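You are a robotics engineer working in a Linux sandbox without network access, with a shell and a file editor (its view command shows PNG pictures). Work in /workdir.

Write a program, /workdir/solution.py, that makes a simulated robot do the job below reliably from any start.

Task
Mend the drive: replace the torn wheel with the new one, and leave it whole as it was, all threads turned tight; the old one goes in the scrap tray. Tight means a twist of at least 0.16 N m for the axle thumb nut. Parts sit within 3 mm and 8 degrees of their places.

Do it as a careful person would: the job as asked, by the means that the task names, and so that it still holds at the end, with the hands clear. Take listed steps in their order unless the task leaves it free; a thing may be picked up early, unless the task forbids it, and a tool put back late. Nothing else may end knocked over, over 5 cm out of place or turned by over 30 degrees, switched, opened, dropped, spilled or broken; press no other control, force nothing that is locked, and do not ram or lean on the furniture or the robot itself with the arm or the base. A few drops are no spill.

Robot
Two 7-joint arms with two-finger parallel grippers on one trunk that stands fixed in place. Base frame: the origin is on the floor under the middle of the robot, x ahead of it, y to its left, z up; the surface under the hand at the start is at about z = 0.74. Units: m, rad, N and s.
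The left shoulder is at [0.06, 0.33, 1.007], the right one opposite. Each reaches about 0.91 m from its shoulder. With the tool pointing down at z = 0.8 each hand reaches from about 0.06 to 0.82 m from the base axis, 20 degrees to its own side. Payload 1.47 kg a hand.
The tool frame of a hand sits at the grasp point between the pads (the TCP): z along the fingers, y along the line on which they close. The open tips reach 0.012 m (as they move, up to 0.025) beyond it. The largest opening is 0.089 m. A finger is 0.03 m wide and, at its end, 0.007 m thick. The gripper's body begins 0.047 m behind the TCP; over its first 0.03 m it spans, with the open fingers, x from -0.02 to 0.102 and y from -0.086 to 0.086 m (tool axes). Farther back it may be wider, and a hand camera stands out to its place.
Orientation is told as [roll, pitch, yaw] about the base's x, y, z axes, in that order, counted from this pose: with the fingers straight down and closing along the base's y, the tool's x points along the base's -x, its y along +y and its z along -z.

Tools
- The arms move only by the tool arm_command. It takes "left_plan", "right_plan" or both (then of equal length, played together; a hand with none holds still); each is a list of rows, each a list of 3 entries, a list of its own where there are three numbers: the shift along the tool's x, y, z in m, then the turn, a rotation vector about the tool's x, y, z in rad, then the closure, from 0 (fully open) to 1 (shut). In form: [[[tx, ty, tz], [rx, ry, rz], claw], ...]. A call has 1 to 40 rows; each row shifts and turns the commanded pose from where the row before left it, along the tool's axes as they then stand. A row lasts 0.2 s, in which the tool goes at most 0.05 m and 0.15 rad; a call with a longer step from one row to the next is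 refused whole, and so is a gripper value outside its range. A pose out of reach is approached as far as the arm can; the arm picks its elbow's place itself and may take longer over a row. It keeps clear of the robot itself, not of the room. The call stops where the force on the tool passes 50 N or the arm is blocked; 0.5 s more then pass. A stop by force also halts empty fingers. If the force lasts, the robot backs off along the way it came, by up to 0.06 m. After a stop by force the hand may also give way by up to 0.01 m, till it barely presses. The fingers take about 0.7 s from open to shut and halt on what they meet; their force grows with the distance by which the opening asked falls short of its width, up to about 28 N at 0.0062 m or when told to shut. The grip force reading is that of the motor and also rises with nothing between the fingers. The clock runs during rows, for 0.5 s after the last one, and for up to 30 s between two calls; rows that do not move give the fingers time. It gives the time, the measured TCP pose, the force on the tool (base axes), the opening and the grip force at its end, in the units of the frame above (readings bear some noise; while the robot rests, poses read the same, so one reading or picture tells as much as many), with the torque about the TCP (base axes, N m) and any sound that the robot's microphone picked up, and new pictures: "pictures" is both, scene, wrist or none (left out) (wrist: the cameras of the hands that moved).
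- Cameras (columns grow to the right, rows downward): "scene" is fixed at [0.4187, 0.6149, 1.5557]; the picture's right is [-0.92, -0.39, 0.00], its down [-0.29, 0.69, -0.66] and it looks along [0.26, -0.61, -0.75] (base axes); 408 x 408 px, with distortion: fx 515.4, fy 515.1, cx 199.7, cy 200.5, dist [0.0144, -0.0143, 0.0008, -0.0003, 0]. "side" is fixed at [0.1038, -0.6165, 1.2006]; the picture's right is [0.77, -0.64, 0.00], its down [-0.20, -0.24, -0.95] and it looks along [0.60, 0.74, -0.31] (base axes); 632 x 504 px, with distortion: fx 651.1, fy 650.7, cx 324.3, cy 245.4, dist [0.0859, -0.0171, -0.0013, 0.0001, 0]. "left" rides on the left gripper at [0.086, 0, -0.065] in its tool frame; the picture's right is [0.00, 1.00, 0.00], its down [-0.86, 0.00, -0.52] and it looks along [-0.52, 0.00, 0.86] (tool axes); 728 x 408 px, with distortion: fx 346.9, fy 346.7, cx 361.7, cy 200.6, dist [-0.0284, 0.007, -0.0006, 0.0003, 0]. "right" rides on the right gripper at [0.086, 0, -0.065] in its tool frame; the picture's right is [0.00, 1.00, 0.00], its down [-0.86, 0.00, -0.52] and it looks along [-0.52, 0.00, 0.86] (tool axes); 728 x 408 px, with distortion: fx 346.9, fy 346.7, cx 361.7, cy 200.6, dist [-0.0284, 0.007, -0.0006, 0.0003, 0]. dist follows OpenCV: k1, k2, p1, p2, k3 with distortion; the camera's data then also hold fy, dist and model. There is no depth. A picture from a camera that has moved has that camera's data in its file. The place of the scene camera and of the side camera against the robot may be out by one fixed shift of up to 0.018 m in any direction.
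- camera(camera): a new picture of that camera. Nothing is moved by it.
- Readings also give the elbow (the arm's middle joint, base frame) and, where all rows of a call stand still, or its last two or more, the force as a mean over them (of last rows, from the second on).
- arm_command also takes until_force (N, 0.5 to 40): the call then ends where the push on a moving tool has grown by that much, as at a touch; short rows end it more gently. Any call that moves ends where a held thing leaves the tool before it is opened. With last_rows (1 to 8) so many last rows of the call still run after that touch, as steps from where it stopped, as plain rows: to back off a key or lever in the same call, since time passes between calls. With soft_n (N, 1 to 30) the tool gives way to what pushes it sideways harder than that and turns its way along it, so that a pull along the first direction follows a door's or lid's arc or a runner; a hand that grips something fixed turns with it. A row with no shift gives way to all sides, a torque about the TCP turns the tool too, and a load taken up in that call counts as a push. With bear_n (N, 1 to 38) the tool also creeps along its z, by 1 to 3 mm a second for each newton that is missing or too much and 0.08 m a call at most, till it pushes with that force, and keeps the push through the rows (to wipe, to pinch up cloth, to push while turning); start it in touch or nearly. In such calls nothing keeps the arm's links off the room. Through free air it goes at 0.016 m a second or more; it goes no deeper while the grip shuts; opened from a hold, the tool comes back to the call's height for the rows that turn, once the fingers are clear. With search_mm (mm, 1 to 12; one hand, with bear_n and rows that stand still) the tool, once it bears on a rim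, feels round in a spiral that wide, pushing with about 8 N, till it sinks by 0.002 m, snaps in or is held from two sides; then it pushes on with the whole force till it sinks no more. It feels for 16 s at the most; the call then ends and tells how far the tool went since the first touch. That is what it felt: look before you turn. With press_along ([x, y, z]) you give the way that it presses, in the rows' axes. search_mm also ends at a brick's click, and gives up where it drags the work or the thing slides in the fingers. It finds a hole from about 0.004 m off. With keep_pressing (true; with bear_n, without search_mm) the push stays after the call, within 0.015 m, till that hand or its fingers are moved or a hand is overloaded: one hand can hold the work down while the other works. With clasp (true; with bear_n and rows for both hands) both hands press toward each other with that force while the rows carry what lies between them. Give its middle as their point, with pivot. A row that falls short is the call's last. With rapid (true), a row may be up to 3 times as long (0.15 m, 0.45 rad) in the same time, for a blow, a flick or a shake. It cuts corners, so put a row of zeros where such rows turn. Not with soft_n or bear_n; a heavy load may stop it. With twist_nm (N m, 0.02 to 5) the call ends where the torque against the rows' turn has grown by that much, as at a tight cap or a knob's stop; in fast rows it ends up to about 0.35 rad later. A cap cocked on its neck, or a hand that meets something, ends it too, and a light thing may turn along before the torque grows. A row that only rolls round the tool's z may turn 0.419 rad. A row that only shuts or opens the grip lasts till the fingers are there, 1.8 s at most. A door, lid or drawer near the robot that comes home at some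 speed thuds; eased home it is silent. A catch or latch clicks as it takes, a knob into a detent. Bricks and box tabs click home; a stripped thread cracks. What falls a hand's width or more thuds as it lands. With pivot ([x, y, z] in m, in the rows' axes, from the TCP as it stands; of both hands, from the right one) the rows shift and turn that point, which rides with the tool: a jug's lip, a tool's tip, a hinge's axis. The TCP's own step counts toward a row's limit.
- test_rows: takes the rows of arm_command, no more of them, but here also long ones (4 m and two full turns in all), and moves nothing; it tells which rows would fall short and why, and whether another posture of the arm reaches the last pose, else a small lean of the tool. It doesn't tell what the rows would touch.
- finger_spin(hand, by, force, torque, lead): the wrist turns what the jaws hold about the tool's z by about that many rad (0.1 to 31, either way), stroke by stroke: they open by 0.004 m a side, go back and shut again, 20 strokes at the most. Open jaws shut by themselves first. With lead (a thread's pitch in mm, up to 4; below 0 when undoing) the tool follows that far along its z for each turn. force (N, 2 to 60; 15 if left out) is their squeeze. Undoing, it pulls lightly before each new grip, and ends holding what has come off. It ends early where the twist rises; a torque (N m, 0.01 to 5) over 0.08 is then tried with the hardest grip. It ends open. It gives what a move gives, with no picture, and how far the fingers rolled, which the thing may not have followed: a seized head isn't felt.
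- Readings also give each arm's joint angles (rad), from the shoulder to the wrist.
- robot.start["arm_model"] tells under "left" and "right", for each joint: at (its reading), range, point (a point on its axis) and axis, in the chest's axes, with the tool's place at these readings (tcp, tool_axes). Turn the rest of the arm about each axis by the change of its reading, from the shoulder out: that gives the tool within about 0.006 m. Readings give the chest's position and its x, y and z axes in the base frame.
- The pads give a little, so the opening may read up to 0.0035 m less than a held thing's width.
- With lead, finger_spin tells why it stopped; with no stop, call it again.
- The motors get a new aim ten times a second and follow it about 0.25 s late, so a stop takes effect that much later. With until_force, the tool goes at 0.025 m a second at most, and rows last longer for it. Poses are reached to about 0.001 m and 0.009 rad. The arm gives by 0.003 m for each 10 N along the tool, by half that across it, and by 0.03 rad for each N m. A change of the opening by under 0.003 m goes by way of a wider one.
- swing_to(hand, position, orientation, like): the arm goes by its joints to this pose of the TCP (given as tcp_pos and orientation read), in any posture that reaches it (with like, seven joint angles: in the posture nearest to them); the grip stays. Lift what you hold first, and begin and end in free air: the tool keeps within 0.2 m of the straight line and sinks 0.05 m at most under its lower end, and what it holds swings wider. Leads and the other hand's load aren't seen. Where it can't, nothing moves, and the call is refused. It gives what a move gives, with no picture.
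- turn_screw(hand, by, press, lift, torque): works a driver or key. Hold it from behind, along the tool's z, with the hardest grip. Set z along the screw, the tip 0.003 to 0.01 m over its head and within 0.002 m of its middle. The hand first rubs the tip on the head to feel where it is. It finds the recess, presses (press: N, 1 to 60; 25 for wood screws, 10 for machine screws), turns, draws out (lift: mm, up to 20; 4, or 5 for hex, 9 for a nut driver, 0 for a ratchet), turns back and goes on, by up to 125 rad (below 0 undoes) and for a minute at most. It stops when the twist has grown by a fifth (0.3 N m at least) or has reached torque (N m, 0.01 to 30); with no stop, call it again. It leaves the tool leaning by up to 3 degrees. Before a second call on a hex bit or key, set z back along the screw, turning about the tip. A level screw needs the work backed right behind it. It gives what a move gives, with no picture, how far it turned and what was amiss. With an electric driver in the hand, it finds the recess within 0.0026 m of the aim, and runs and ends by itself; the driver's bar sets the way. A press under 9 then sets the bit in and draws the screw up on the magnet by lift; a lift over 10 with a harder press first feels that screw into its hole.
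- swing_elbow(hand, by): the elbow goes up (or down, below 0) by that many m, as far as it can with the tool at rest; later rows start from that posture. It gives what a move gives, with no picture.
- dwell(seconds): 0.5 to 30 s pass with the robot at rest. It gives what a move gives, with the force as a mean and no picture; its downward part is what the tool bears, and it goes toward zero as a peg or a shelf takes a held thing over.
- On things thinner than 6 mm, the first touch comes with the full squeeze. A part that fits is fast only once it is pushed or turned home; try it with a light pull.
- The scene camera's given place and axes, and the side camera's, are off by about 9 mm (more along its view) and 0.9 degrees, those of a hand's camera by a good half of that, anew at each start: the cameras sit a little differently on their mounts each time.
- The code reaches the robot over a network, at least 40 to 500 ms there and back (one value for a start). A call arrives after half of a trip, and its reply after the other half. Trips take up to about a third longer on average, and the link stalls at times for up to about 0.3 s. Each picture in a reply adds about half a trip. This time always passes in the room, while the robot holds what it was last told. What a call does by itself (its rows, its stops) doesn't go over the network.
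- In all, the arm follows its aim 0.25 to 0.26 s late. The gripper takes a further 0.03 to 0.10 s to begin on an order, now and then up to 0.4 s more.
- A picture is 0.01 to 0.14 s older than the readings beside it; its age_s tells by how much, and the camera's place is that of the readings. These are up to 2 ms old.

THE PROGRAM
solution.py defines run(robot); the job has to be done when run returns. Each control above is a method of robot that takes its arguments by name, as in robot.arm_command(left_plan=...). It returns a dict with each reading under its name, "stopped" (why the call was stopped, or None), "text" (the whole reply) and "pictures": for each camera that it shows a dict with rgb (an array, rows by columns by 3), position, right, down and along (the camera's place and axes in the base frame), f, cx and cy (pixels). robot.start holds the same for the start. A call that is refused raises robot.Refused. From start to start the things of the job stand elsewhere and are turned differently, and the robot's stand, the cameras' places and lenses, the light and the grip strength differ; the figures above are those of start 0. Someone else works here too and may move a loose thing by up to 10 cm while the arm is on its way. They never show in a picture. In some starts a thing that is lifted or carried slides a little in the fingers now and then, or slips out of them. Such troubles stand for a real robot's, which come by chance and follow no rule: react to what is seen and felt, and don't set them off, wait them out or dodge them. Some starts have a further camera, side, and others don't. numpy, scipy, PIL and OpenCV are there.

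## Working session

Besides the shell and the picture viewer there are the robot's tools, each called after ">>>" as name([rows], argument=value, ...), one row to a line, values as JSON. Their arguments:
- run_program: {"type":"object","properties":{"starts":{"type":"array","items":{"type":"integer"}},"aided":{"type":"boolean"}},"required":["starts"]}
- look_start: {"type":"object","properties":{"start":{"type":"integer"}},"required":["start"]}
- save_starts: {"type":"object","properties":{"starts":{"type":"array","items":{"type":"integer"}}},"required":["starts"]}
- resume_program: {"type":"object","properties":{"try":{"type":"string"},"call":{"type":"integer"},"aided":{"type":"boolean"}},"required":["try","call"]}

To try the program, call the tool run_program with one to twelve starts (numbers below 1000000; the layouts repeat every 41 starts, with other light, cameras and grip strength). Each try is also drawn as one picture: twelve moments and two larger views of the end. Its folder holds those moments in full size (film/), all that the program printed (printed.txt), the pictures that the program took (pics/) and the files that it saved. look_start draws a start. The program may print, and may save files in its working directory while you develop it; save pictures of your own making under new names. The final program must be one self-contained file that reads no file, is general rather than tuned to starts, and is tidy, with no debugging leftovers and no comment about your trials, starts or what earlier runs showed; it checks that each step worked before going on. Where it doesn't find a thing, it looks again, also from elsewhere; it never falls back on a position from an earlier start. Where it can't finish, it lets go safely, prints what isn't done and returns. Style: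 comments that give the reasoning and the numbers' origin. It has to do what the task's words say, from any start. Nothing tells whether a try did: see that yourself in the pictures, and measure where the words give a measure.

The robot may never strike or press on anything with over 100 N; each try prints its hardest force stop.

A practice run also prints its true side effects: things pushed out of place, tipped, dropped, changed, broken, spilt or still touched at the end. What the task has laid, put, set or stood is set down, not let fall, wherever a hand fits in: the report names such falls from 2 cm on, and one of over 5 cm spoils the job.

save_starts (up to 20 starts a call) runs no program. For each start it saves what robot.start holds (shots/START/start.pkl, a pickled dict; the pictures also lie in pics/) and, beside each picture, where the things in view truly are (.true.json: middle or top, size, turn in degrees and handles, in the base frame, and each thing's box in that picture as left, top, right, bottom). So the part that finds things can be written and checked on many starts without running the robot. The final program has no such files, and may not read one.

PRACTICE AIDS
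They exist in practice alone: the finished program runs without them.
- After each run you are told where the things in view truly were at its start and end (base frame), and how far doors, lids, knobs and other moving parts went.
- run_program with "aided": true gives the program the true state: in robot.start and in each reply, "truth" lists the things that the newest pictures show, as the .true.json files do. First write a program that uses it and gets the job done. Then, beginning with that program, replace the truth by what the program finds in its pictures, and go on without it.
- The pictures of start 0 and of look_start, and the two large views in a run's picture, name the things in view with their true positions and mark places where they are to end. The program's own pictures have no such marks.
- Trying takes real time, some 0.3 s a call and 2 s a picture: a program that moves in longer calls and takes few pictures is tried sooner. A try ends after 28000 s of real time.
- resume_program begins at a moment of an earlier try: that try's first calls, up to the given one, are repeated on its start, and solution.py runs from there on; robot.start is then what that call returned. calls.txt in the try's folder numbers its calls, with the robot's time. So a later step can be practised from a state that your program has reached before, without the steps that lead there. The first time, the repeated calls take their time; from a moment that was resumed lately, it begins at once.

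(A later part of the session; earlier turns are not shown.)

```bash
cd /workdir/dev; cat p5_job.py
```

```text
PITCH = 1.25        # mm
TIGHTEN_TO = 0.26   # N m: the 0.16 asked, and four times the torque reading's noise
MAT_MIDDLE, MAT_HALF = np.array([0.6, 0.0]), 0.56
NUT_GRIP = NUT.grip_middle + (tip_length(NUT.grip_width) - NUT.grip_depth) * UP   # the TCP over its foot

# Where the drive is to lie in the hand's axes, and the twist, for the camera's calibration:
# from all round and from near and far, so that the mount's shift and turn can be told apart.
CALIBRATION_VIEWS = [((0.0, 0.0, -0.085), 0.6), ((0.03, 0.055, -0.10), 1.3),
                     ((-0.03, -0.05, -0.07), 2.2), ((0.0, 0.0, -0.05), 3.3),
                     ((0.01, 0.0, -0.15), 1.7)]
# Poses (x, y to the hand's own side, twist) from which the hands' cameras cover the mat.
LOOKOUTS = [(0.46, 0.04, 0.6), (0.52, 0.28, 0.6), (0.62, 0.10, 1.4), (0.54, 0.10, 3.3),
            (0.60, 0.30, 4.6)]


class Job:
    """The repair: the hands look, and do what the state of the scene calls for."""

    def __init__(self, robot):
        self.robot = robot
        self.hands = [Hand(robot, "left"), Hand(robot, "right")]   # later: nearest to the drive first
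        self.active = None
        self.scene = Scene()
        self.tight = False

    def use(self, hand):
        """Only one hand at a time is over the work, and it passes 0.016 m over the highest thing.

        A wheel that is held level reaches 0.05 m under the TCP, one held aslant farther."""
        for each in self.hands:
            hang = each.pose.p[2] - each.part_pose.lowest(each.part.surface) if each.part else 0.0
            each.cruise = self.scene.highest + 0.016 + max(hang, 0.05)
        if self.active not in (None, hand):
            self.active.retire()
        self.active = hand
        return hand

    def nearest_hand(self, place):
        return min(self.hands, key=lambda hand: apart(hand.shoulder, place))

    # Finding things

    def lookouts(self, first):
        """Pictures of the mat from one pose after another; a hand with a load looks alone."""
        hands = [first] if first.part else sorted(self.hands, key=lambda hand: hand is not first)
        for poses in (LOOKOUTS[:2], LOOKOUTS[2:]):
            for hand, (x, y, twist) in itertools.product(hands, poses):
                if not hand.part:
                    hand.set_opening(OPENING_MAX)
                self.use(hand).travel(hand.posed([x, hand.sign * y, 1.0], twist), within=0.06)
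                yield hand.look()

    def find_drive(self):
        """A rough place is enough here; the hands' cameras give a better one than the fixed ones."""
        pictures, sides = self.robot.start["pictures"], {hand.side: hand for hand in self.hands}
        views = [View(pictures[name], sides.get(name))
                 for name in sorted(pictures, key=lambda name: name not in sides)]
        for hand in self.hands:
            hand.retire()
        for view in itertools.chain(views, self.lookouts(self.hands[0])):
            for place in ring_search(view, DRIVE_RINGS, SEAT[NUT], MAT_MIDDLE, MAT_HALF):
                return place
        raise Trouble("no drive with a torn wheel is in sight")

    def calibration_views(self, hand, axle):
        self.use(hand)
        nut = vec(axle.p, SEAT[NUT] + NUT.height / 2)
        for offset, twist in CALIBRATION_VIEWS:
            poses = (hand.posed(nut, twist, outward) for outward in np.arange(0.0, 0.5, 0.05))
            for pose in (pose.moved(-pose.R @ offset) for pose in poses):
                if hand.spare_reach(pose) > 0.01:
                    hand.move(pose, within=0.06)
                    yield hand.look()
                    break

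    def measure_drive(self):
        """Calibrates both hands' cameras on the drive, and measures the axle with the nearer one."""
        axle = Pose(self.find_drive())
        self.hands.sort(key=lambda hand: apart(hand.shoulder, axle.p))
        for hand in self.hands:
            views = []
            for _ in range(2):
                views += self.calibration_views(hand, axle)
                hand.mount, measured, share = calibrate(views, axle, hand is not self.hands[0])
                if hand is self.hands[0]:
                    axle = measured
                if share > GOOD_FIT:
                    break
            else:
                raise Trouble(f"the {hand.side} camera does not show the drive as it should be")
        self.scene.axle, self.scene.fixtures = axle, fixtures(views, axle)
        for part in (OLD_WHEEL, DISC, NUT):
            self.scene.note(part, axle.at_height(SEAT[part]))

    def recognise(self, view, part, centre, half):
        """Looks for a thing where it was, then flat on the mat and in the tray; notes it if it is there."""
        others, pose = self.scene.covering(part, view.hand), self.scene.at.get(part)
        if pose:
            level = part is TRAY or is_level(part, pose)
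            spread = LOOSE if not level else ON_AXLE if self.scene.over_axle(pose) else RESTING
            pose, share = fit([view], part, pose, spread, others)
            if share < GOOD_FIT:
                pose = None
            if not pose and not level:
                return False   # one view does not tell well enough how it has come to lie
        for foot in (TABLE, TRAY_FLOOR)[:1 if part is TRAY else 2]:
            pose = pose or spot(view, part, foot, centre, half, others)
        if pose:
            self.scene.note(part, pose)
        return pose is not None

    def survey(self, things):
        for view in self.lookouts(self.active):
            things = [thing for thing in things if not self.recognise(view, thing, MAT_MIDDLE, MAT_HALF)]
            if not things:
                return
        raise Trouble(f"the {things[0].name} is nowhere to be seen")

    def inspect(self, part, place):
        """Looks at a place from four sides for a part that may lie anyhow within 0.15 m of it."""
        back = self.scene.axle.p[0] + CARD_BEHIND
        middle = vec((np.clip(place[0], 0.33, back - 0.05), place[1]), TABLE)
        hand, views = self.use(self.nearest_hand(place)), []
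        hand.set_opening(OPENING_MAX)
        for twist in sorted((0.6, 2.0, 3.4, 4.8), reverse=bool(hand.twist > 2.7)):
            hand.travel(hand.over(hand.posed(middle, twist)), within=0.06)
            views.append(hand.look())
        pose, share = locate(views, part, middle[:2] - 0.15, np.minimum(middle[:2] + 0.15, (back, np.inf)),
                             self.scene.covering(part, hand))
        if share > GOOD_FIT:
            self.scene.note(part, pose)
        return share > GOOD_FIT

    def search(self, part):
        """Looks where a part was lost, then wherever its colour shows, then round drive and tray."""
        scene, inspected = self.scene, []
        patches = (place for view in self.lookouts(self.active)
                   for place in ring_search(view, part.rings, TABLE, MAT_MIDDLE, MAT_HALF)[:3]
                   if place[0] < scene.axle.p[0] + CARD_BEHIND
                   and apart(self.nearest_hand(place).shoulder, place) < 0.8)
        for place in itertools.chain([scene.missing[part]], patches, [scene.axle.p, scene.at[TRAY].p]):
            if all(apart(place, other) > 0.05 for other in inspected):
                inspected.append(place)
                if self.inspect(part, place):
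                    return

    def confirm(self, hand, part, within):
        """Measures a thing anew from close by; it must be where it was believed to be."""
        before = self.scene.at[part]
        if not self.recognise(hand.look(), part, before.p, 0.14):
            raise Setback(f"the {part.name} is not where it was", part)
        if apart(self.scene.at[part].p, before.p) > within:
            raise Setback(f"the {part.name} has moved")

    def measure_hold(self, hand, spread=HELD):
        """Measures how the part lies in the fingers, in which it may have slid."""
        view, part, best = hand.look(), hand.part, (None, 0.0)
        for drop in (0.0, 0.004, 0.008, -0.004, 0.012):
            found = fit([view], part, hand.part_pose.moved(-drop * UP), spread)
            best = max(best, found, key=lambda entry: entry[1])
            if best[1] > 0.7:
                break
        if best[1] > GOOD_FIT - 0.1:
            hand.hold = hand.pose.inverse() @ best[0]

    # Choosing the way

    def choose_hand(self, part):
        """The hand that is to take a part and how the part will lie in it, or None."""
        scene, choices = self.scene, []
        for rank, hand in enumerate(self.hands if part in scene.at else ()):
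            grip, cost = scene.grip(hand, part, scene.at[part])
            if grip:
                hold = grip.inverse() @ scene.at[part]
                direct = scene.landing(hand, part, hold, scene.goal_of(part))
                choices.append((cost + rank + (0 if direct else 2), hand, hold))
        return min(choices, key=lambda choice: choice[0])[1:] if choices else None

    def free_place(self, hand, part, hold, taker):
        """A place on the bare mat where the hand can set the part down and the taker get it."""
        scene = self.scene
        cells = slab(span(0.36, 0.74, 0.02), span(-0.48, 0.48, 0.02), TABLE)
        patch = np.concatenate([circle(r, 0.0, 24)[0] for r in np.linspace(0.01, part.radius + 0.035, 5)])
        cells = cells[(apart(cells, scene.axle.p) > 0.11 + part.radius) & (apart(cells, taker.shoulder) < 0.66)
                      & Relief(scene.points(part)).clears(cells[:, None] + patch + 0.002 * UP, 0.004)]
        # Near the drive, for a short way; not nearer than 0.48 m to the shoulder if it can be
        # helped, since the arm is cramped there.
        cells = cells[np.argsort(apart(cells, scene.axle.p)
                                 + 2 * np.maximum(0.48 - apart(cells, taker.shoulder), 0))]
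        green = np.zeros((len(cells), len(patch)), bool)
        for view in self.lookouts(hand):
            before = green.all(1)
            green |= view.paint("green", cells[:, None] + patch) > 0.5
            for cell in cells[green.all(1) & ~before]:
                if scene.helps(hand, part, hold, Pose(cell), taker):
                    return Pose(cell)
        raise Trouble(f"there is no free place for the {part.name}")

    def next_stop(self, hand, part, hold):
        """The part's goal, or a place on the mat from which the hand nearest to that can go on."""
        goal = self.scene.goal_of(part)
        if self.scene.landing(hand, part, hold, goal):
            return goal
        return self.free_place(hand, part, hold, self.nearest_hand((goal or self.scene.axle).p))

    # Handling

    def approach(self, hand, part):
        """Brings the open fingers round a part, with a look from above and one from close by."""
        def best_grip():
            pose, _ = scene.grip(hand, part, scene.at[part])
            if pose is None:
                raise Setback(f"the {hand.side} hand cannot get at the {part.name}")
            return pose

        scene = self.scene
        self.look_down(self.use(hand), part, best_grip().yaw, 0.015)
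        goal = best_grip()
        scene.tried.append(goal)
        grip = scene.at[part].inverse() @ goal
        above = (scene.top_of(part) + 0.012 - goal.lowest(hand_outline(part))) * UP
        hand.set_opening(part.grip_width + FINGER_GAP)
        hand.travel(goal.moved(above))
        self.confirm(hand, part, 0.005)
        goal = scene.at[part] @ grip
        hand.settle(goal.moved(above))
        if hand.feel(goal, 6) and hand.pose.p[2] > goal.p[2] + 0.003:
            raise Setback(f"the fingers met something on their way to the {part.name}", part)

    def look_down(self, hand, part, yaw, within):
        hand.set_opening(OPENING_MAX)
        hand.travel(hand.over(Pose(self.scene.at[part].p, yaw)), within=0.06)
        self.confirm(hand, part, within)

    def take(self, hand, part):
        scene = self.scene
        self.approach(hand, part)
        if part is NUT and scene.is_seated(NUT, scene.at[NUT]):
            self.unscrew(hand)
        hand.work_fingers(0.0)
        if abs(hand.opening - part.grip_width) > 0.004:
            hand.work_fingers(part.grip_width + FINGER_GAP)
            raise Setback(f"the fingers did not close on the {part.name}", part)
        pose = scene.at.pop(part)
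        scene.doubtful.discard(part)
        hand.part, hand.hold = part, hand.pose.inverse() @ pose
        self.lift(hand)
        if not is_level(part, pose):
            self.measure_hold(hand, LOOSE)   # the pads turn it a little as they close

    def lift(self, hand):
        """Straight up and gently till the part is off the stud or out of a corner, then on up."""
        part = hand.part
        free = hand.pose.moved(self.scene.depth_of(part, hand.part_pose) * UP)
        for _ in range(3):
            if free.p[2] < hand.pose.p[2] + 0.004 or not hand.feel(free, 10):
                break
        else:
            self.release(hand, hand.part_pose)
            raise Setback(f"the {part.name} sticks", part)
        self.use(hand).rise()

    def release(self, hand, pose):
        """Lets go of the held part, which then lies in this pose, and draws the hand up."""
        part, hand.part = hand.part, None
        self.scene.note(part, pose)
        hand.work_fingers(part.grip_width + FINGER_GAP)
        self.use(hand).rise()

    def deliver(self, hand, place):
        """Carries the held part to a place, leaves it there and looks whether it stays."""
        scene, part = self.scene, hand.part
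        goal = scene.landing(hand, part, hand.hold, place)
        if goal is None:
            raise Setback(f"the {part.name} cannot be brought to its place like this")
        scene.tried.append(hand.bringing(goal))
        self.use(hand).travel(hand.over(hand.bringing(goal)))
        self.measure_hold(hand)
        if scene.over_tray(place):
            self.confirm(hand, TRAY, 0.01)
            goal = Pose(vec(scene.at[TRAY].p, TRAY_FLOOR), goal.yaw)
        if not scene.over_axle(place):
            self.set_down(hand, goal)
        elif not self.slip_on(hand, goal):
            print(f"The {part.name} does not go on as it is held; it is set down and taken anew.")
            return self.deliver(hand, self.free_place(hand, part, hand.hold, hand))
        scene.tried.clear()
        if is_level(part, goal):
            self.look_down(hand, part, hand.pose.yaw, 0.01)
        else:
            scene.lose(part, goal.p)   # it may have toppled or rolled

    def set_down(self, hand, goal):
        """Lowers the held part till it is felt to stand, and lets go."""
        def gap():
            return hand.part_pose.lowest(part.surface) - goal.lowest(part.surface)

        part = hand.part
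        hand.move(hand.bringing(goal.moved(0.035 * UP)), step=0.02)   # over the tray's wall
        touched = hand.feel(hand.bringing(goal.moved(-0.008 * UP)), 3)
        if not touched or gap() > 0.003:
            self.measure_hold(hand)
            if gap() > 0.006:
                raise Setback(f"the {part.name} does not come to stand there")
        self.release(hand, goal)

    def slip_on(self, hand, aim):
        """Lowers the held part over the stud and down to its seat, and lets go; tells if it could."""
        # The hexagon has 0.06 rad of play each way, so further tries are turned by that much.
        for turned in (0.0, 0.0, 0.06, -0.06):
            goal = aim.turned(turned)
            hand.settle(hand.bringing(goal.at_height(STUD_TOP + 0.005)))
            self.measure_hold(hand)
            if not is_square(hand.hold):
                break
            hand.settle(hand.bringing(goal.at_height(STUD_TOP + 0.005)))
            if self.sink(hand, goal):
                if hand.part is NUT:
                    hand.part = None
                    self.scene.note(NUT, goal)
                    self.spin(hand, 2 * np.pi, TIGHTEN_TO)   # a turn, so that its thread holds it
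                    hand.rise()
                else:
                    self.release(hand, goal)
                return True
            self.lift(hand)
        return False

    def sink(self, hand, goal):
        """Feels the part down the axle; tells whether it got to the goal.

        It may catch on the stud's end, the step under the stud and the hexagon's end."""
        seat = goal.p[2]
        for height in np.linspace(STUD_TOP - 0.004, seat - 0.003, 2 + int((STUD_TOP - seat) / 0.02)):
            if hand.feel(hand.bringing(goal.at_height(height)), 4):
                break
        for searches in range(4):
            self.measure_hold(hand)
            if hand.part_pose.p[2] < seat + 0.0025:
                return True
            if searches < 3:
                hand.command(hand.still_rows(5), bear_n=8, search_mm=4)
                # The search can leave the tool leaning.
                hand.feel(hand.bringing(Pose(hand.part_pose.p, goal.yaw)), 10)
        return False

    # The nut

    def spin(self, hand, angle, torque):
        """Turns the nut, inward for a positive angle; returns why that stopped early, or ''."""
        hand.reply = self.robot.finger_spin(hand=hand.side, by=angle, force=15, torque=torque,
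                                            lead=float(np.sign(angle)) * PITCH)
        hand.set_opening(hand.opening)
        return hand.reply["stopped"] or ""

    def follow_nut(self, hand):
        """Measures how high the nut stands by now, and sets the open fingers round it again."""
        self.confirm(hand, NUT, 0.005)
        hand.settle(Pose(self.scene.at[NUT].p + NUT_GRIP, hand.pose.yaw))

    def unscrew(self, hand):
        """About seven turns, of which a call makes three; it ends holding the nut once it is off."""
        self.tight = False
        for _ in range(8):
            self.spin(hand, -31.0, 0.5)
            if hand.opening < NUT.grip_width + 0.004:
                self.scene.at[NUT] = Pose(hand.pose.p - NUT_GRIP, hand.pose.yaw)
                return
            self.follow_nut(hand)
        raise Trouble("the nut does not come off")

    def tighten(self):
        """Tight is what the wrist feels as the twist asked for while the nut is seen on the disc."""
        hand = self.hands[0]
        self.approach(hand, NUT)
        for _ in range(6):
            stopped = self.spin(hand, 31.0, TIGHTEN_TO)
            self.follow_nut(hand)
            if "twist" in stopped and self.scene.at[NUT].p[2] < SEAT[NUT] + 0.002:
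                self.tight = True
                return
        self.scene.doubtful.add(NUT)
        raise Setback("the nut does not turn tight", NUT)

    # The course of the work

    def shift(self, wanted):
        """Moves one of the wanted parts a stage on, or else a part that is in its way."""
        scene = self.scene
        for part in wanted + scene.in_the_way_of(wanted[0]):
            if choice := self.choose_hand(part):
                break
        else:
            raise Trouble(f"the {wanted[0].name} "
                          + ("cannot be got at" if wanted[0] in scene.at else "is nowhere to be seen"))
        hand, hold = choice
        place = self.next_stop(hand, part, hold)
        print(f"Bringing the {part.name} to the "
              + ("axle." if scene.over_axle(place) else "tray." if scene.over_tray(place) else "mat."))
        self.take(hand, part)
        self.deliver(hand, place)
        if part not in wanted and wanted[0] in scene.at:
            scene.lose(wanted[0], place.p)   # it may have come along or dropped

    def step(self):
        """Does the next thing that is called for; tells whether there was one."""
        scene, hand = self.scene, self.active
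        if hand:
            self.use(hand).rise()
        if not scene.axle:
            self.measure_drive()
        elif unseen := [thing for thing in (NEW_WHEEL, TRAY) if thing not in scene.at
                        and thing is not hand.part and (thing is TRAY or thing not in scene.missing)]:
            self.survey(unseen)   # nothing is taken apart before these have been seen
        elif hand.part:
            self.deliver(hand, self.next_stop(hand, hand.part, hand.hold))
        else:
            for part in list(scene.missing):
                self.search(part)
            if wanted := scene.wanted():
                self.shift(wanted)
            elif self.tight:
                return False
            else:
                self.tighten()
        return True

    def repair(self):
        """Takes about ten steps if nothing goes wrong; a dropped part costs up to eight more."""
        for _ in range(40):
            try:
                if not self.step():
                    return
            except Setback as setback:
                print(f"Trying again: {setback}.")
                if setback.lost:
                    self.scene.lose(setback.lost, self.active.pose.p)
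        raise Trouble("too many tries have failed")

    def undone(self):
        stack = self.scene.stack
        on = sum(stack[:count] == STACK[:count] for count in (1, 2, 3))
        return (["put the torn wheel in the scrap tray"] * (not self.scene.scrapped)
                + [f"put the {part.name} on" for part in STACK[on:]]
                + ["turn the nut tight"] * (not self.tight))

    def let_go(self):
        """Sets down what is still held, on the mat or else on what is under it; takes the hands away."""
        def attempt(action):
            try:
                action()
            except (Trouble, self.robot.Refused) as trouble:
                print(f"While letting go: {trouble}.")

        def lower():
            hand.feel(hand.pose.at_height(TABLE), 3)
            self.release(hand, hand.part_pose)

        hand = self.active
        if hand and hand.part:
            attempt(lambda: self.deliver(hand, self.free_place(hand, hand.part, hand.hold, hand)))
        if hand and hand.part:
            attempt(lower)
        for each in self.hands:
            attempt(each.retire)


def run(robot):
    job = Job(robot)
    try:
        job.repair()
    except (Trouble, robot.Refused) as trouble:
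        print(f"Stopped: {trouble}.")
    job.let_go()
    undone = job.undone()
    print("Not done: " + "; ".join(undone) + "." if undone else "The drive is mended and its nut is tight.")
```

```bash
cd /workdir/dev; cat build.sh devtail.py inject.py plan1.py summ.py lg.sh pv.py t21.py; ls ../runs
```

```text
#!/bin/sh
# build.sh [extra files appended, e.g. devtail.py]
cd /workdir/dev
cat head.py p1_motion.py p2_view.py p3_model.py p4_plan.py p5_job.py "$@" > ../solution.py
python3 -c "import ast;ast.parse(open('/workdir/solution.py').read())" && wc -l ../solution.py


# ---- dev only ----
import pickle as _pickle, traceback as _tb, sys as _sys, time as _time
_NAMES={'nut':'axle thumb nut','disc':'clamp disc'}
class Recorder:
    def __init__(s, robot):
        s._r = robot; s.start = robot.start; s.Refused = robot.Refused; s.n = 0; s.log = open('calls_log.txt','w'); s.T={}; s.job=None
    def note(s,*a): print('      #',*a,file=s.log,flush=True)
    def __getattr__(s, name):
        f = getattr(s._r, name)
        def call(**kw):
            s.n += 1
            r = f(**kw)
            side = kw.get('hand') or ('left' if 'left_plan' in kw or kw.get('camera')=='left' else 'right')
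            st=[fr.name for fr in _tb.extract_stack()[:-1] if fr.name not in('<lambda>','command','run','_run','<module>','step','repair','call','<genexpr>') and not fr.name.startswith('_')][-3:]
            if r.get('truth'): s.T={t['name']:t for t in r['truth']}
            if r.get('pictures'):
                h=[h for h in s.job.hands if h.side==side][0]; sc=s.job.scene
                d=dict(r); d['tag']='/'.join(st); d['mount']=h.mount; d['part']=h.part.name if h.part else None
                d['at2']={p.name:(np.array(q.p),np.array(q.R)) for p,q in sc.at.items()}; d['hold2']=(np.array(h.hold.p),np.array(h.hold.R)) if h.hold else None
                d['axle']=(np.array(sc.axle.p),sc.axle.yaw) if sc.axle else None
                d['pictures'] = {c: dict(p, rgb=cv2.imencode('.png', p['rgb'])[1]) for c,p in r['pictures'].items()}
                _pickle.dump(d, open('v%03d.pkl' % s.n, 'wb'))
            opts = {k:(len(v) if k.endswith('plan') else v) for k,v in kw.items() if k not in('hand','like','position','orientation')}
            extra = {k:v for k,v in r.items() if k not in ('text','pictures','truth','stopped','time_s') and not k.startswith(('left','right','chest','stopped'))}
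            j=r.get(side+'_joint angles') or [0]*7
            print(s.n, r.get('time_s'), '/'.join(st), name if name!='arm_command' else '', *[f'{k}={v}' for k,v in opts.items()], r.get(side+'_tcp_pos'), r.get(side+'_orientation'), 'F', r.get(side+'_wrist_force'), 'Tz', (r.get(side+'_torque') or [0,0,0])[2], 'w', r.get(side+'_gripper_width'), 'j237', j[1],j[2],j[6], extra or '', '|', r.get('stopped') or '', file=s.log, flush=True)
            return r
        return call
def _err(rec,part,pose):
    t=rec.T.get(_NAMES.get(part.name,part.name))
    if not t: return 'tilt %.0f'%np.degrees(pose.tilt)
    e=(pose.p+pose.R[:,2]*part.height/2-t['centre'])*1e3
    flat=pose.tilt<.05 and t['tilt']<3
    return f"err {np.round(e,1)} yaw {np.degrees(wrap(pose.yaw-np.radians(t['yaw']),part.period)) if part.period and flat else 0:.1f} tilt {np.degrees(pose.tilt):.0f} truth {t['centre']} tilt {t['tilt']}"
_run=run
_hooks=[]
def run(robot):
    global fit
    rec=Recorder(robot); np.set_printoptions(precision=4,suppress=True,linewidth=200)
    init,recog,mh,md,insp,appr,land,fit0=Job.__init__,Job.recognise,Job.measure_hold,Job.measure_drive,Job.inspect,Job.approach,Job.set_down,fit
    shares=[]
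    def fit(*a,**k):
        r=fit0(*a,**k); shares.append(round(r[1],2)); return r
    def _init(s,r): init(s,r); rec.job=s
    def _seen(tag,s,part,ok):
        rec.note(tag,part.name,ok,shares,*( (s.scene.at[part].p,_err(rec,part,s.scene.at[part])) if ok else ({k:v for k,v in rec.T.get(_NAMES.get(part.name,part.name),{}).items() if k in('centre','tilt')},))); return ok
    def _recog(s,view,part,*a,**k):
        shares.clear(); return _seen('recognise',s,part,recog(s,view,part,*a,**k))
    def _insp(s,part,place):
        shares.clear(); return _seen('inspect',s,part,bool(insp(s,part,place)))
    def _mh(s,hand,*a):
        shares.clear(); r=mh(s,hand,*a); rec.note('hold',hand.part.name,shares,np.round(hand.hold.p*1e3,1),'rel %.1f'%np.degrees(hand.hold.tilt),_err(rec,hand.part,hand.part_pose)); return r
    def _md(s):
        md(s); f=s.scene.fixtures; rec.note('axle',s.scene.axle.p,np.degrees(s.scene.axle.yaw),_err(rec,OLD_WHEEL,s.scene.at[OLD_WHEEL]),'plate %.0f'%np.degrees(np.arctan2(*(f[1]-f[0])[1::-1])))
    def _appr(s,hand,part):
        appr(s,hand,part); hold=hand.pose.inverse()@s.scene.at[part]; C=hold.place(part.grip_middle)
        if not is_square(hold) or hand.pose.tilt>.05: rec.note('GRIP',part.name,'lean %.0f rel %.0f a %.0f d %.1f'%(np.degrees(hand.pose.tilt),np.degrees(hold.tilt),C[0]*1e3,(C[2]+tip_length(part.grip_width))*1e3))
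    def _land(s,hand,goal):
        if goal.tilt>.01 or hand.bringing(goal).tilt>.1: rec.note('LAND',hand.part.name,'tip %.0f lean %.0f'%(np.degrees(goal.tilt),np.degrees(hand.bringing(goal).tilt)))
        land(s,hand,goal)
    Job.__init__,Job.recognise,Job.measure_hold,Job.measure_drive,Job.inspect,Job.approach,Job.set_down=_init,_recog,_mh,_md,_insp,_appr,_land
    import builtins
    def _p(*a,**k):
        if 'file' in k or not str(a[0]).startswith('Bringing'): builtins.print(*a,**k)
        if 'file' not in k: rec.note('PRINT',*a)
    globals()['print']=_p
    for hook in _hooks: hook(rec)
    _run(rec)

# ---- dev only: open the fingers on purpose, to practise the recovery ----
def _inject(rec):
    import zlib
    rng=np.random.default_rng(zlib.crc32(rec.start['pictures']['scene']['rgb'].tobytes())+_SALT)
    plan=_PLAN(rng); count={}; deliver=Job.deliver
    def _deliver(s,hand,place):
        part=hand.part; count[part]=count.get(part,0)+1
        if (part,count[part]) in plan and hand.pose.tilt<.2:
            lo,hi=plan[part,count[part]]
            a=rng.uniform(0.55*np.pi,1.45*np.pi); r=rng.uniform(lo,hi); d=np.array([np.cos(a),np.sin(a),0])
            p=vec(s.scene.axle.p,.92)+d*r
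            hand.travel(hand.over(hand.posed(p-0.02*d,np.clip(hand.twist,0.8,5.4))),within=.06)
            rows=hand.rows_through([hand.pose.moved(0.04*d)],0.02)
            hand.part=None; hand.set_opening(part.grip_width+0.012)
            for row in rows: row[2]=hand.closure
            hand.command(rows+hand.still_rows(5))
            raise Setback(f'INJECTED drop of the {part.name} at r {r:.3f}',part)
        deliver(s,hand,place)
    Job.deliver=_deliver
_hooks.append(_inject)
_SALT=1
def _PLAN(rng): return {(NUT,1):(0.01,0.16)}
import sys,re,glob,numpy as np
for run in sorted(sum((glob.glob(f'/workdir/runs/{a}*') for a in sys.argv[1:]),[])):
    L=open(run+'/calls_log.txt').read().splitlines(); print('==',run.split('/')[-1]); n=0
    for l in L:
        if l[0]!=' ':
            n=l.split()[0]; why=l.split('|')[-1].strip() if '|' in l else ''
            F=re.search(r' F \[(.*?)\]',l); f=np.linalg.norm([float(x) for x in F.group(1).split(',')]) if F else 0
            j=re.search(r'j237 (\S+) (\S+) (\S+)',l)
            odd = 'search_mm' in l or f>9 or (why and not ('changed by' in why and ('set_down' in l or 'sink' in l)) and 'come off' not in why and 'twist at the wrist rose' not in why)
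            if odd: print(re.sub(r" Tz \S+| j237 \S+ \S+ \S+|\{.*\} ",'',l).replace('left_plan=','L').replace('right_plan=','R').replace('the force on the tool changed by as much as was asked','TOUCH')[:190])
        else:
            e=re.search(r'err \[(.*?)\] yaw (\S+)',l); big=e and (np.abs([float(x) for x in e.group(1).split()]).max()>(4 if 'tray' in l else 2.5) or abs(float(e.group(2)))>2)
            sh=re.search(r'\[([\d., ]*)\]',l); shs=[float(x) for x in sh.group(1).split(',') if x.strip()] if sh and ('recog' in l or 'hold' in l or 'inspect' in l) else [1]
            low= not shs or max(shs)<(0.5 if 'hold torn' in l else 0.62)
            if int(n)<34 and 'recognise' in l and 'False' in l: continue
            if big or low or 'False' in l or 'inspect' in l or 'GRIP' in l or 'LAND' in l or ('PRINT' in l and 'Bringing' not in l) or ('# axle' in l and not re.search(r'plate -?(88|90|92)$',l)):
                l=l.replace(sh.group(0),'%.2f'%max(shs or [0]),1) if sh and ('recog' in l or 'hold' in l or 'inspect' in l) else l
                print('  ',n,re.sub(r' +',' ',l.strip()[2:]).replace(' yaw 0.0','')[:170])
#!/bin/sh
# compact log view: lg.sh run from to
sed -e 's/left_plan=/L/; s/right_plan=/R/; s/ pictures=wrist/ pic/; s/the force on the tool changed by as much as was asked/TOUCH/' /workdir/runs/$1/calls_log.txt | awk -v a=${2:-0} -v b=${3:-9999} '{ if ($1 ~ /^[0-9]+$/) n=$1+0; if (n>=a && n<=b) print }' | cut -c1-${4:-230}
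import sys; sys.path.insert(0,'/workdir/dev')
from util import *
import os
ims=[]
for a in sys.argv[2:]:
    run,n=(a.split(':') if ':' in a else (sys.argv[1],a))
    d=load(f'/workdir/runs/{run}/v{int(n):03d}.pkl'); im=list(d['pictures'].values())[0]['rgb'].copy()
    cv2.putText(im,f"{run} {n} {d['tag']}",(5,15),0,0.45,(255,255,0),1); ims.append(im)
mosaic(ims,2)
# offline: grip planning on the located drop cases
from t20 import *
exec(''.join(open('/workdir/dev/'+f).read() for f in ('p4_plan.py','p5_job.py')))
np.set_printoptions(precision=3,suppress=True,linewidth=200)
class FakeRobot:
    def __init__(s,d): s.start=d
L={}
for f in glob.glob('/workdir/tmp/loc_*.pkl'): L.update(pickle.load(open(f,'rb')))
for run,name,ns in cases():
    key=f'{run[-2:]}:{ns[0]}'
    if key not in L or (sys.argv[1:] and name not in sys.argv[1].split(',')): continue
    D=[load(f'{run}/v{n:03d}.pkl') for n in ns]; part=PARTS[name]; d=D[0]
    j=Job(FakeRobot(load(f'/workdir/shots/{int(run[-2:])}/start.pkl'))); s=j.scene
    s.axle=Pose(*d['axle']); j.hands.sort(key=lambda h:apart(h.shoulder,s.axle.p))
    cal=[V(x) for x in (load(f) for f in sorted(glob.glob(run+'/v*.pkl'))[5:10])]
    for v in cal: v.set_mount(np.zeros(6))
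    s.fixtures=fixtures(cal,s.axle)
    for p,q in AT(d).items():
        if p is not part: s.note(p,q)
    _,p,R,share=L[key]; pose=Pose(p,R=R)
    if not part.period: pose=Pose(p,np.arctan2(pose.axis[1],pose.axis[0]),lean_of(pose.axis))
    s.note(part,pose); o=f'{key} {name} r{apart(pose.place(part.middle),s.axle.p)*1e3:.0f} z{pose.place(part.middle)[2]:.3f} t{np.degrees(pose.tilt):.0f}:'
    t0=time.time()
    for k in range(4):
        c=j.choose_hand(part)
        if c:
            h,hold=c; g=s.at[part]@hold.inverse(); cost=s.grip(h,part,s.at[part])[1]
            goal=s.landing(h,part,hold,Pose(vec(h.shoulder[:2]+[.5,-h.sign*.0],TABLE)+[-.05,0,0]))
            C=hold.place(part.grip_middle)
            o+=f' {h.side} cost {cost:.1f} lean {np.degrees(g.tilt):.0f} rel {np.degrees(hold.tilt):.0f} a {C[0]*1e3:.0f} d {(C[2]+tip_length(part.grip_width))*1e3:.1f} -> '+(f'tip {np.degrees(goal.tilt):.0f} hand {np.degrees((goal@hold.inverse()).tilt):.0f}' if goal else 'NO LANDING'); break
        w=s.in_the_way_of(part)
        if not w: o+=' STUCK'; break
        o+=f' remove {w[0].name}{"" if j.choose_hand(w[0]) else "(NO GRIP)"};'; s.at.pop(w[0])
    print(o,'%.1fs'%(time.time()-t0),flush=True)
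003_start0
004_start0
005_start0
006_start0
007_start0
008_start0
009_start0
009_start1
009_start11
009_start14
009_start17
009_start20
009_start6
009_start9
010_start11
011_start0
011_start1
011_start14
011_start17
011_start20
011_start6
011_start9
012_start0
013_start14
013_start27
013_start5
013_start9
014_start1
014_start10
014_start11
014_start12
014_start13
014_start15
014_start2
014_start3
014_start4
014_start6
014_start7
014_start8
015_start16
015_start17
015_start18
015_start19
015_start20
015_start21
015_start22
015_start23
015_start24
015_start25
015_start26
015_start28
016_start16
016_start17
016_start18
016_start19
016_start20
016_start21
016_start22
016_start23
016_start24
016_start25
016_start28
016_start29
017_start0
017_start1
017_start2
018_start41
018_start42
018_start43
018_start44
018_start45
018_start46
018_start47
018_start48
```

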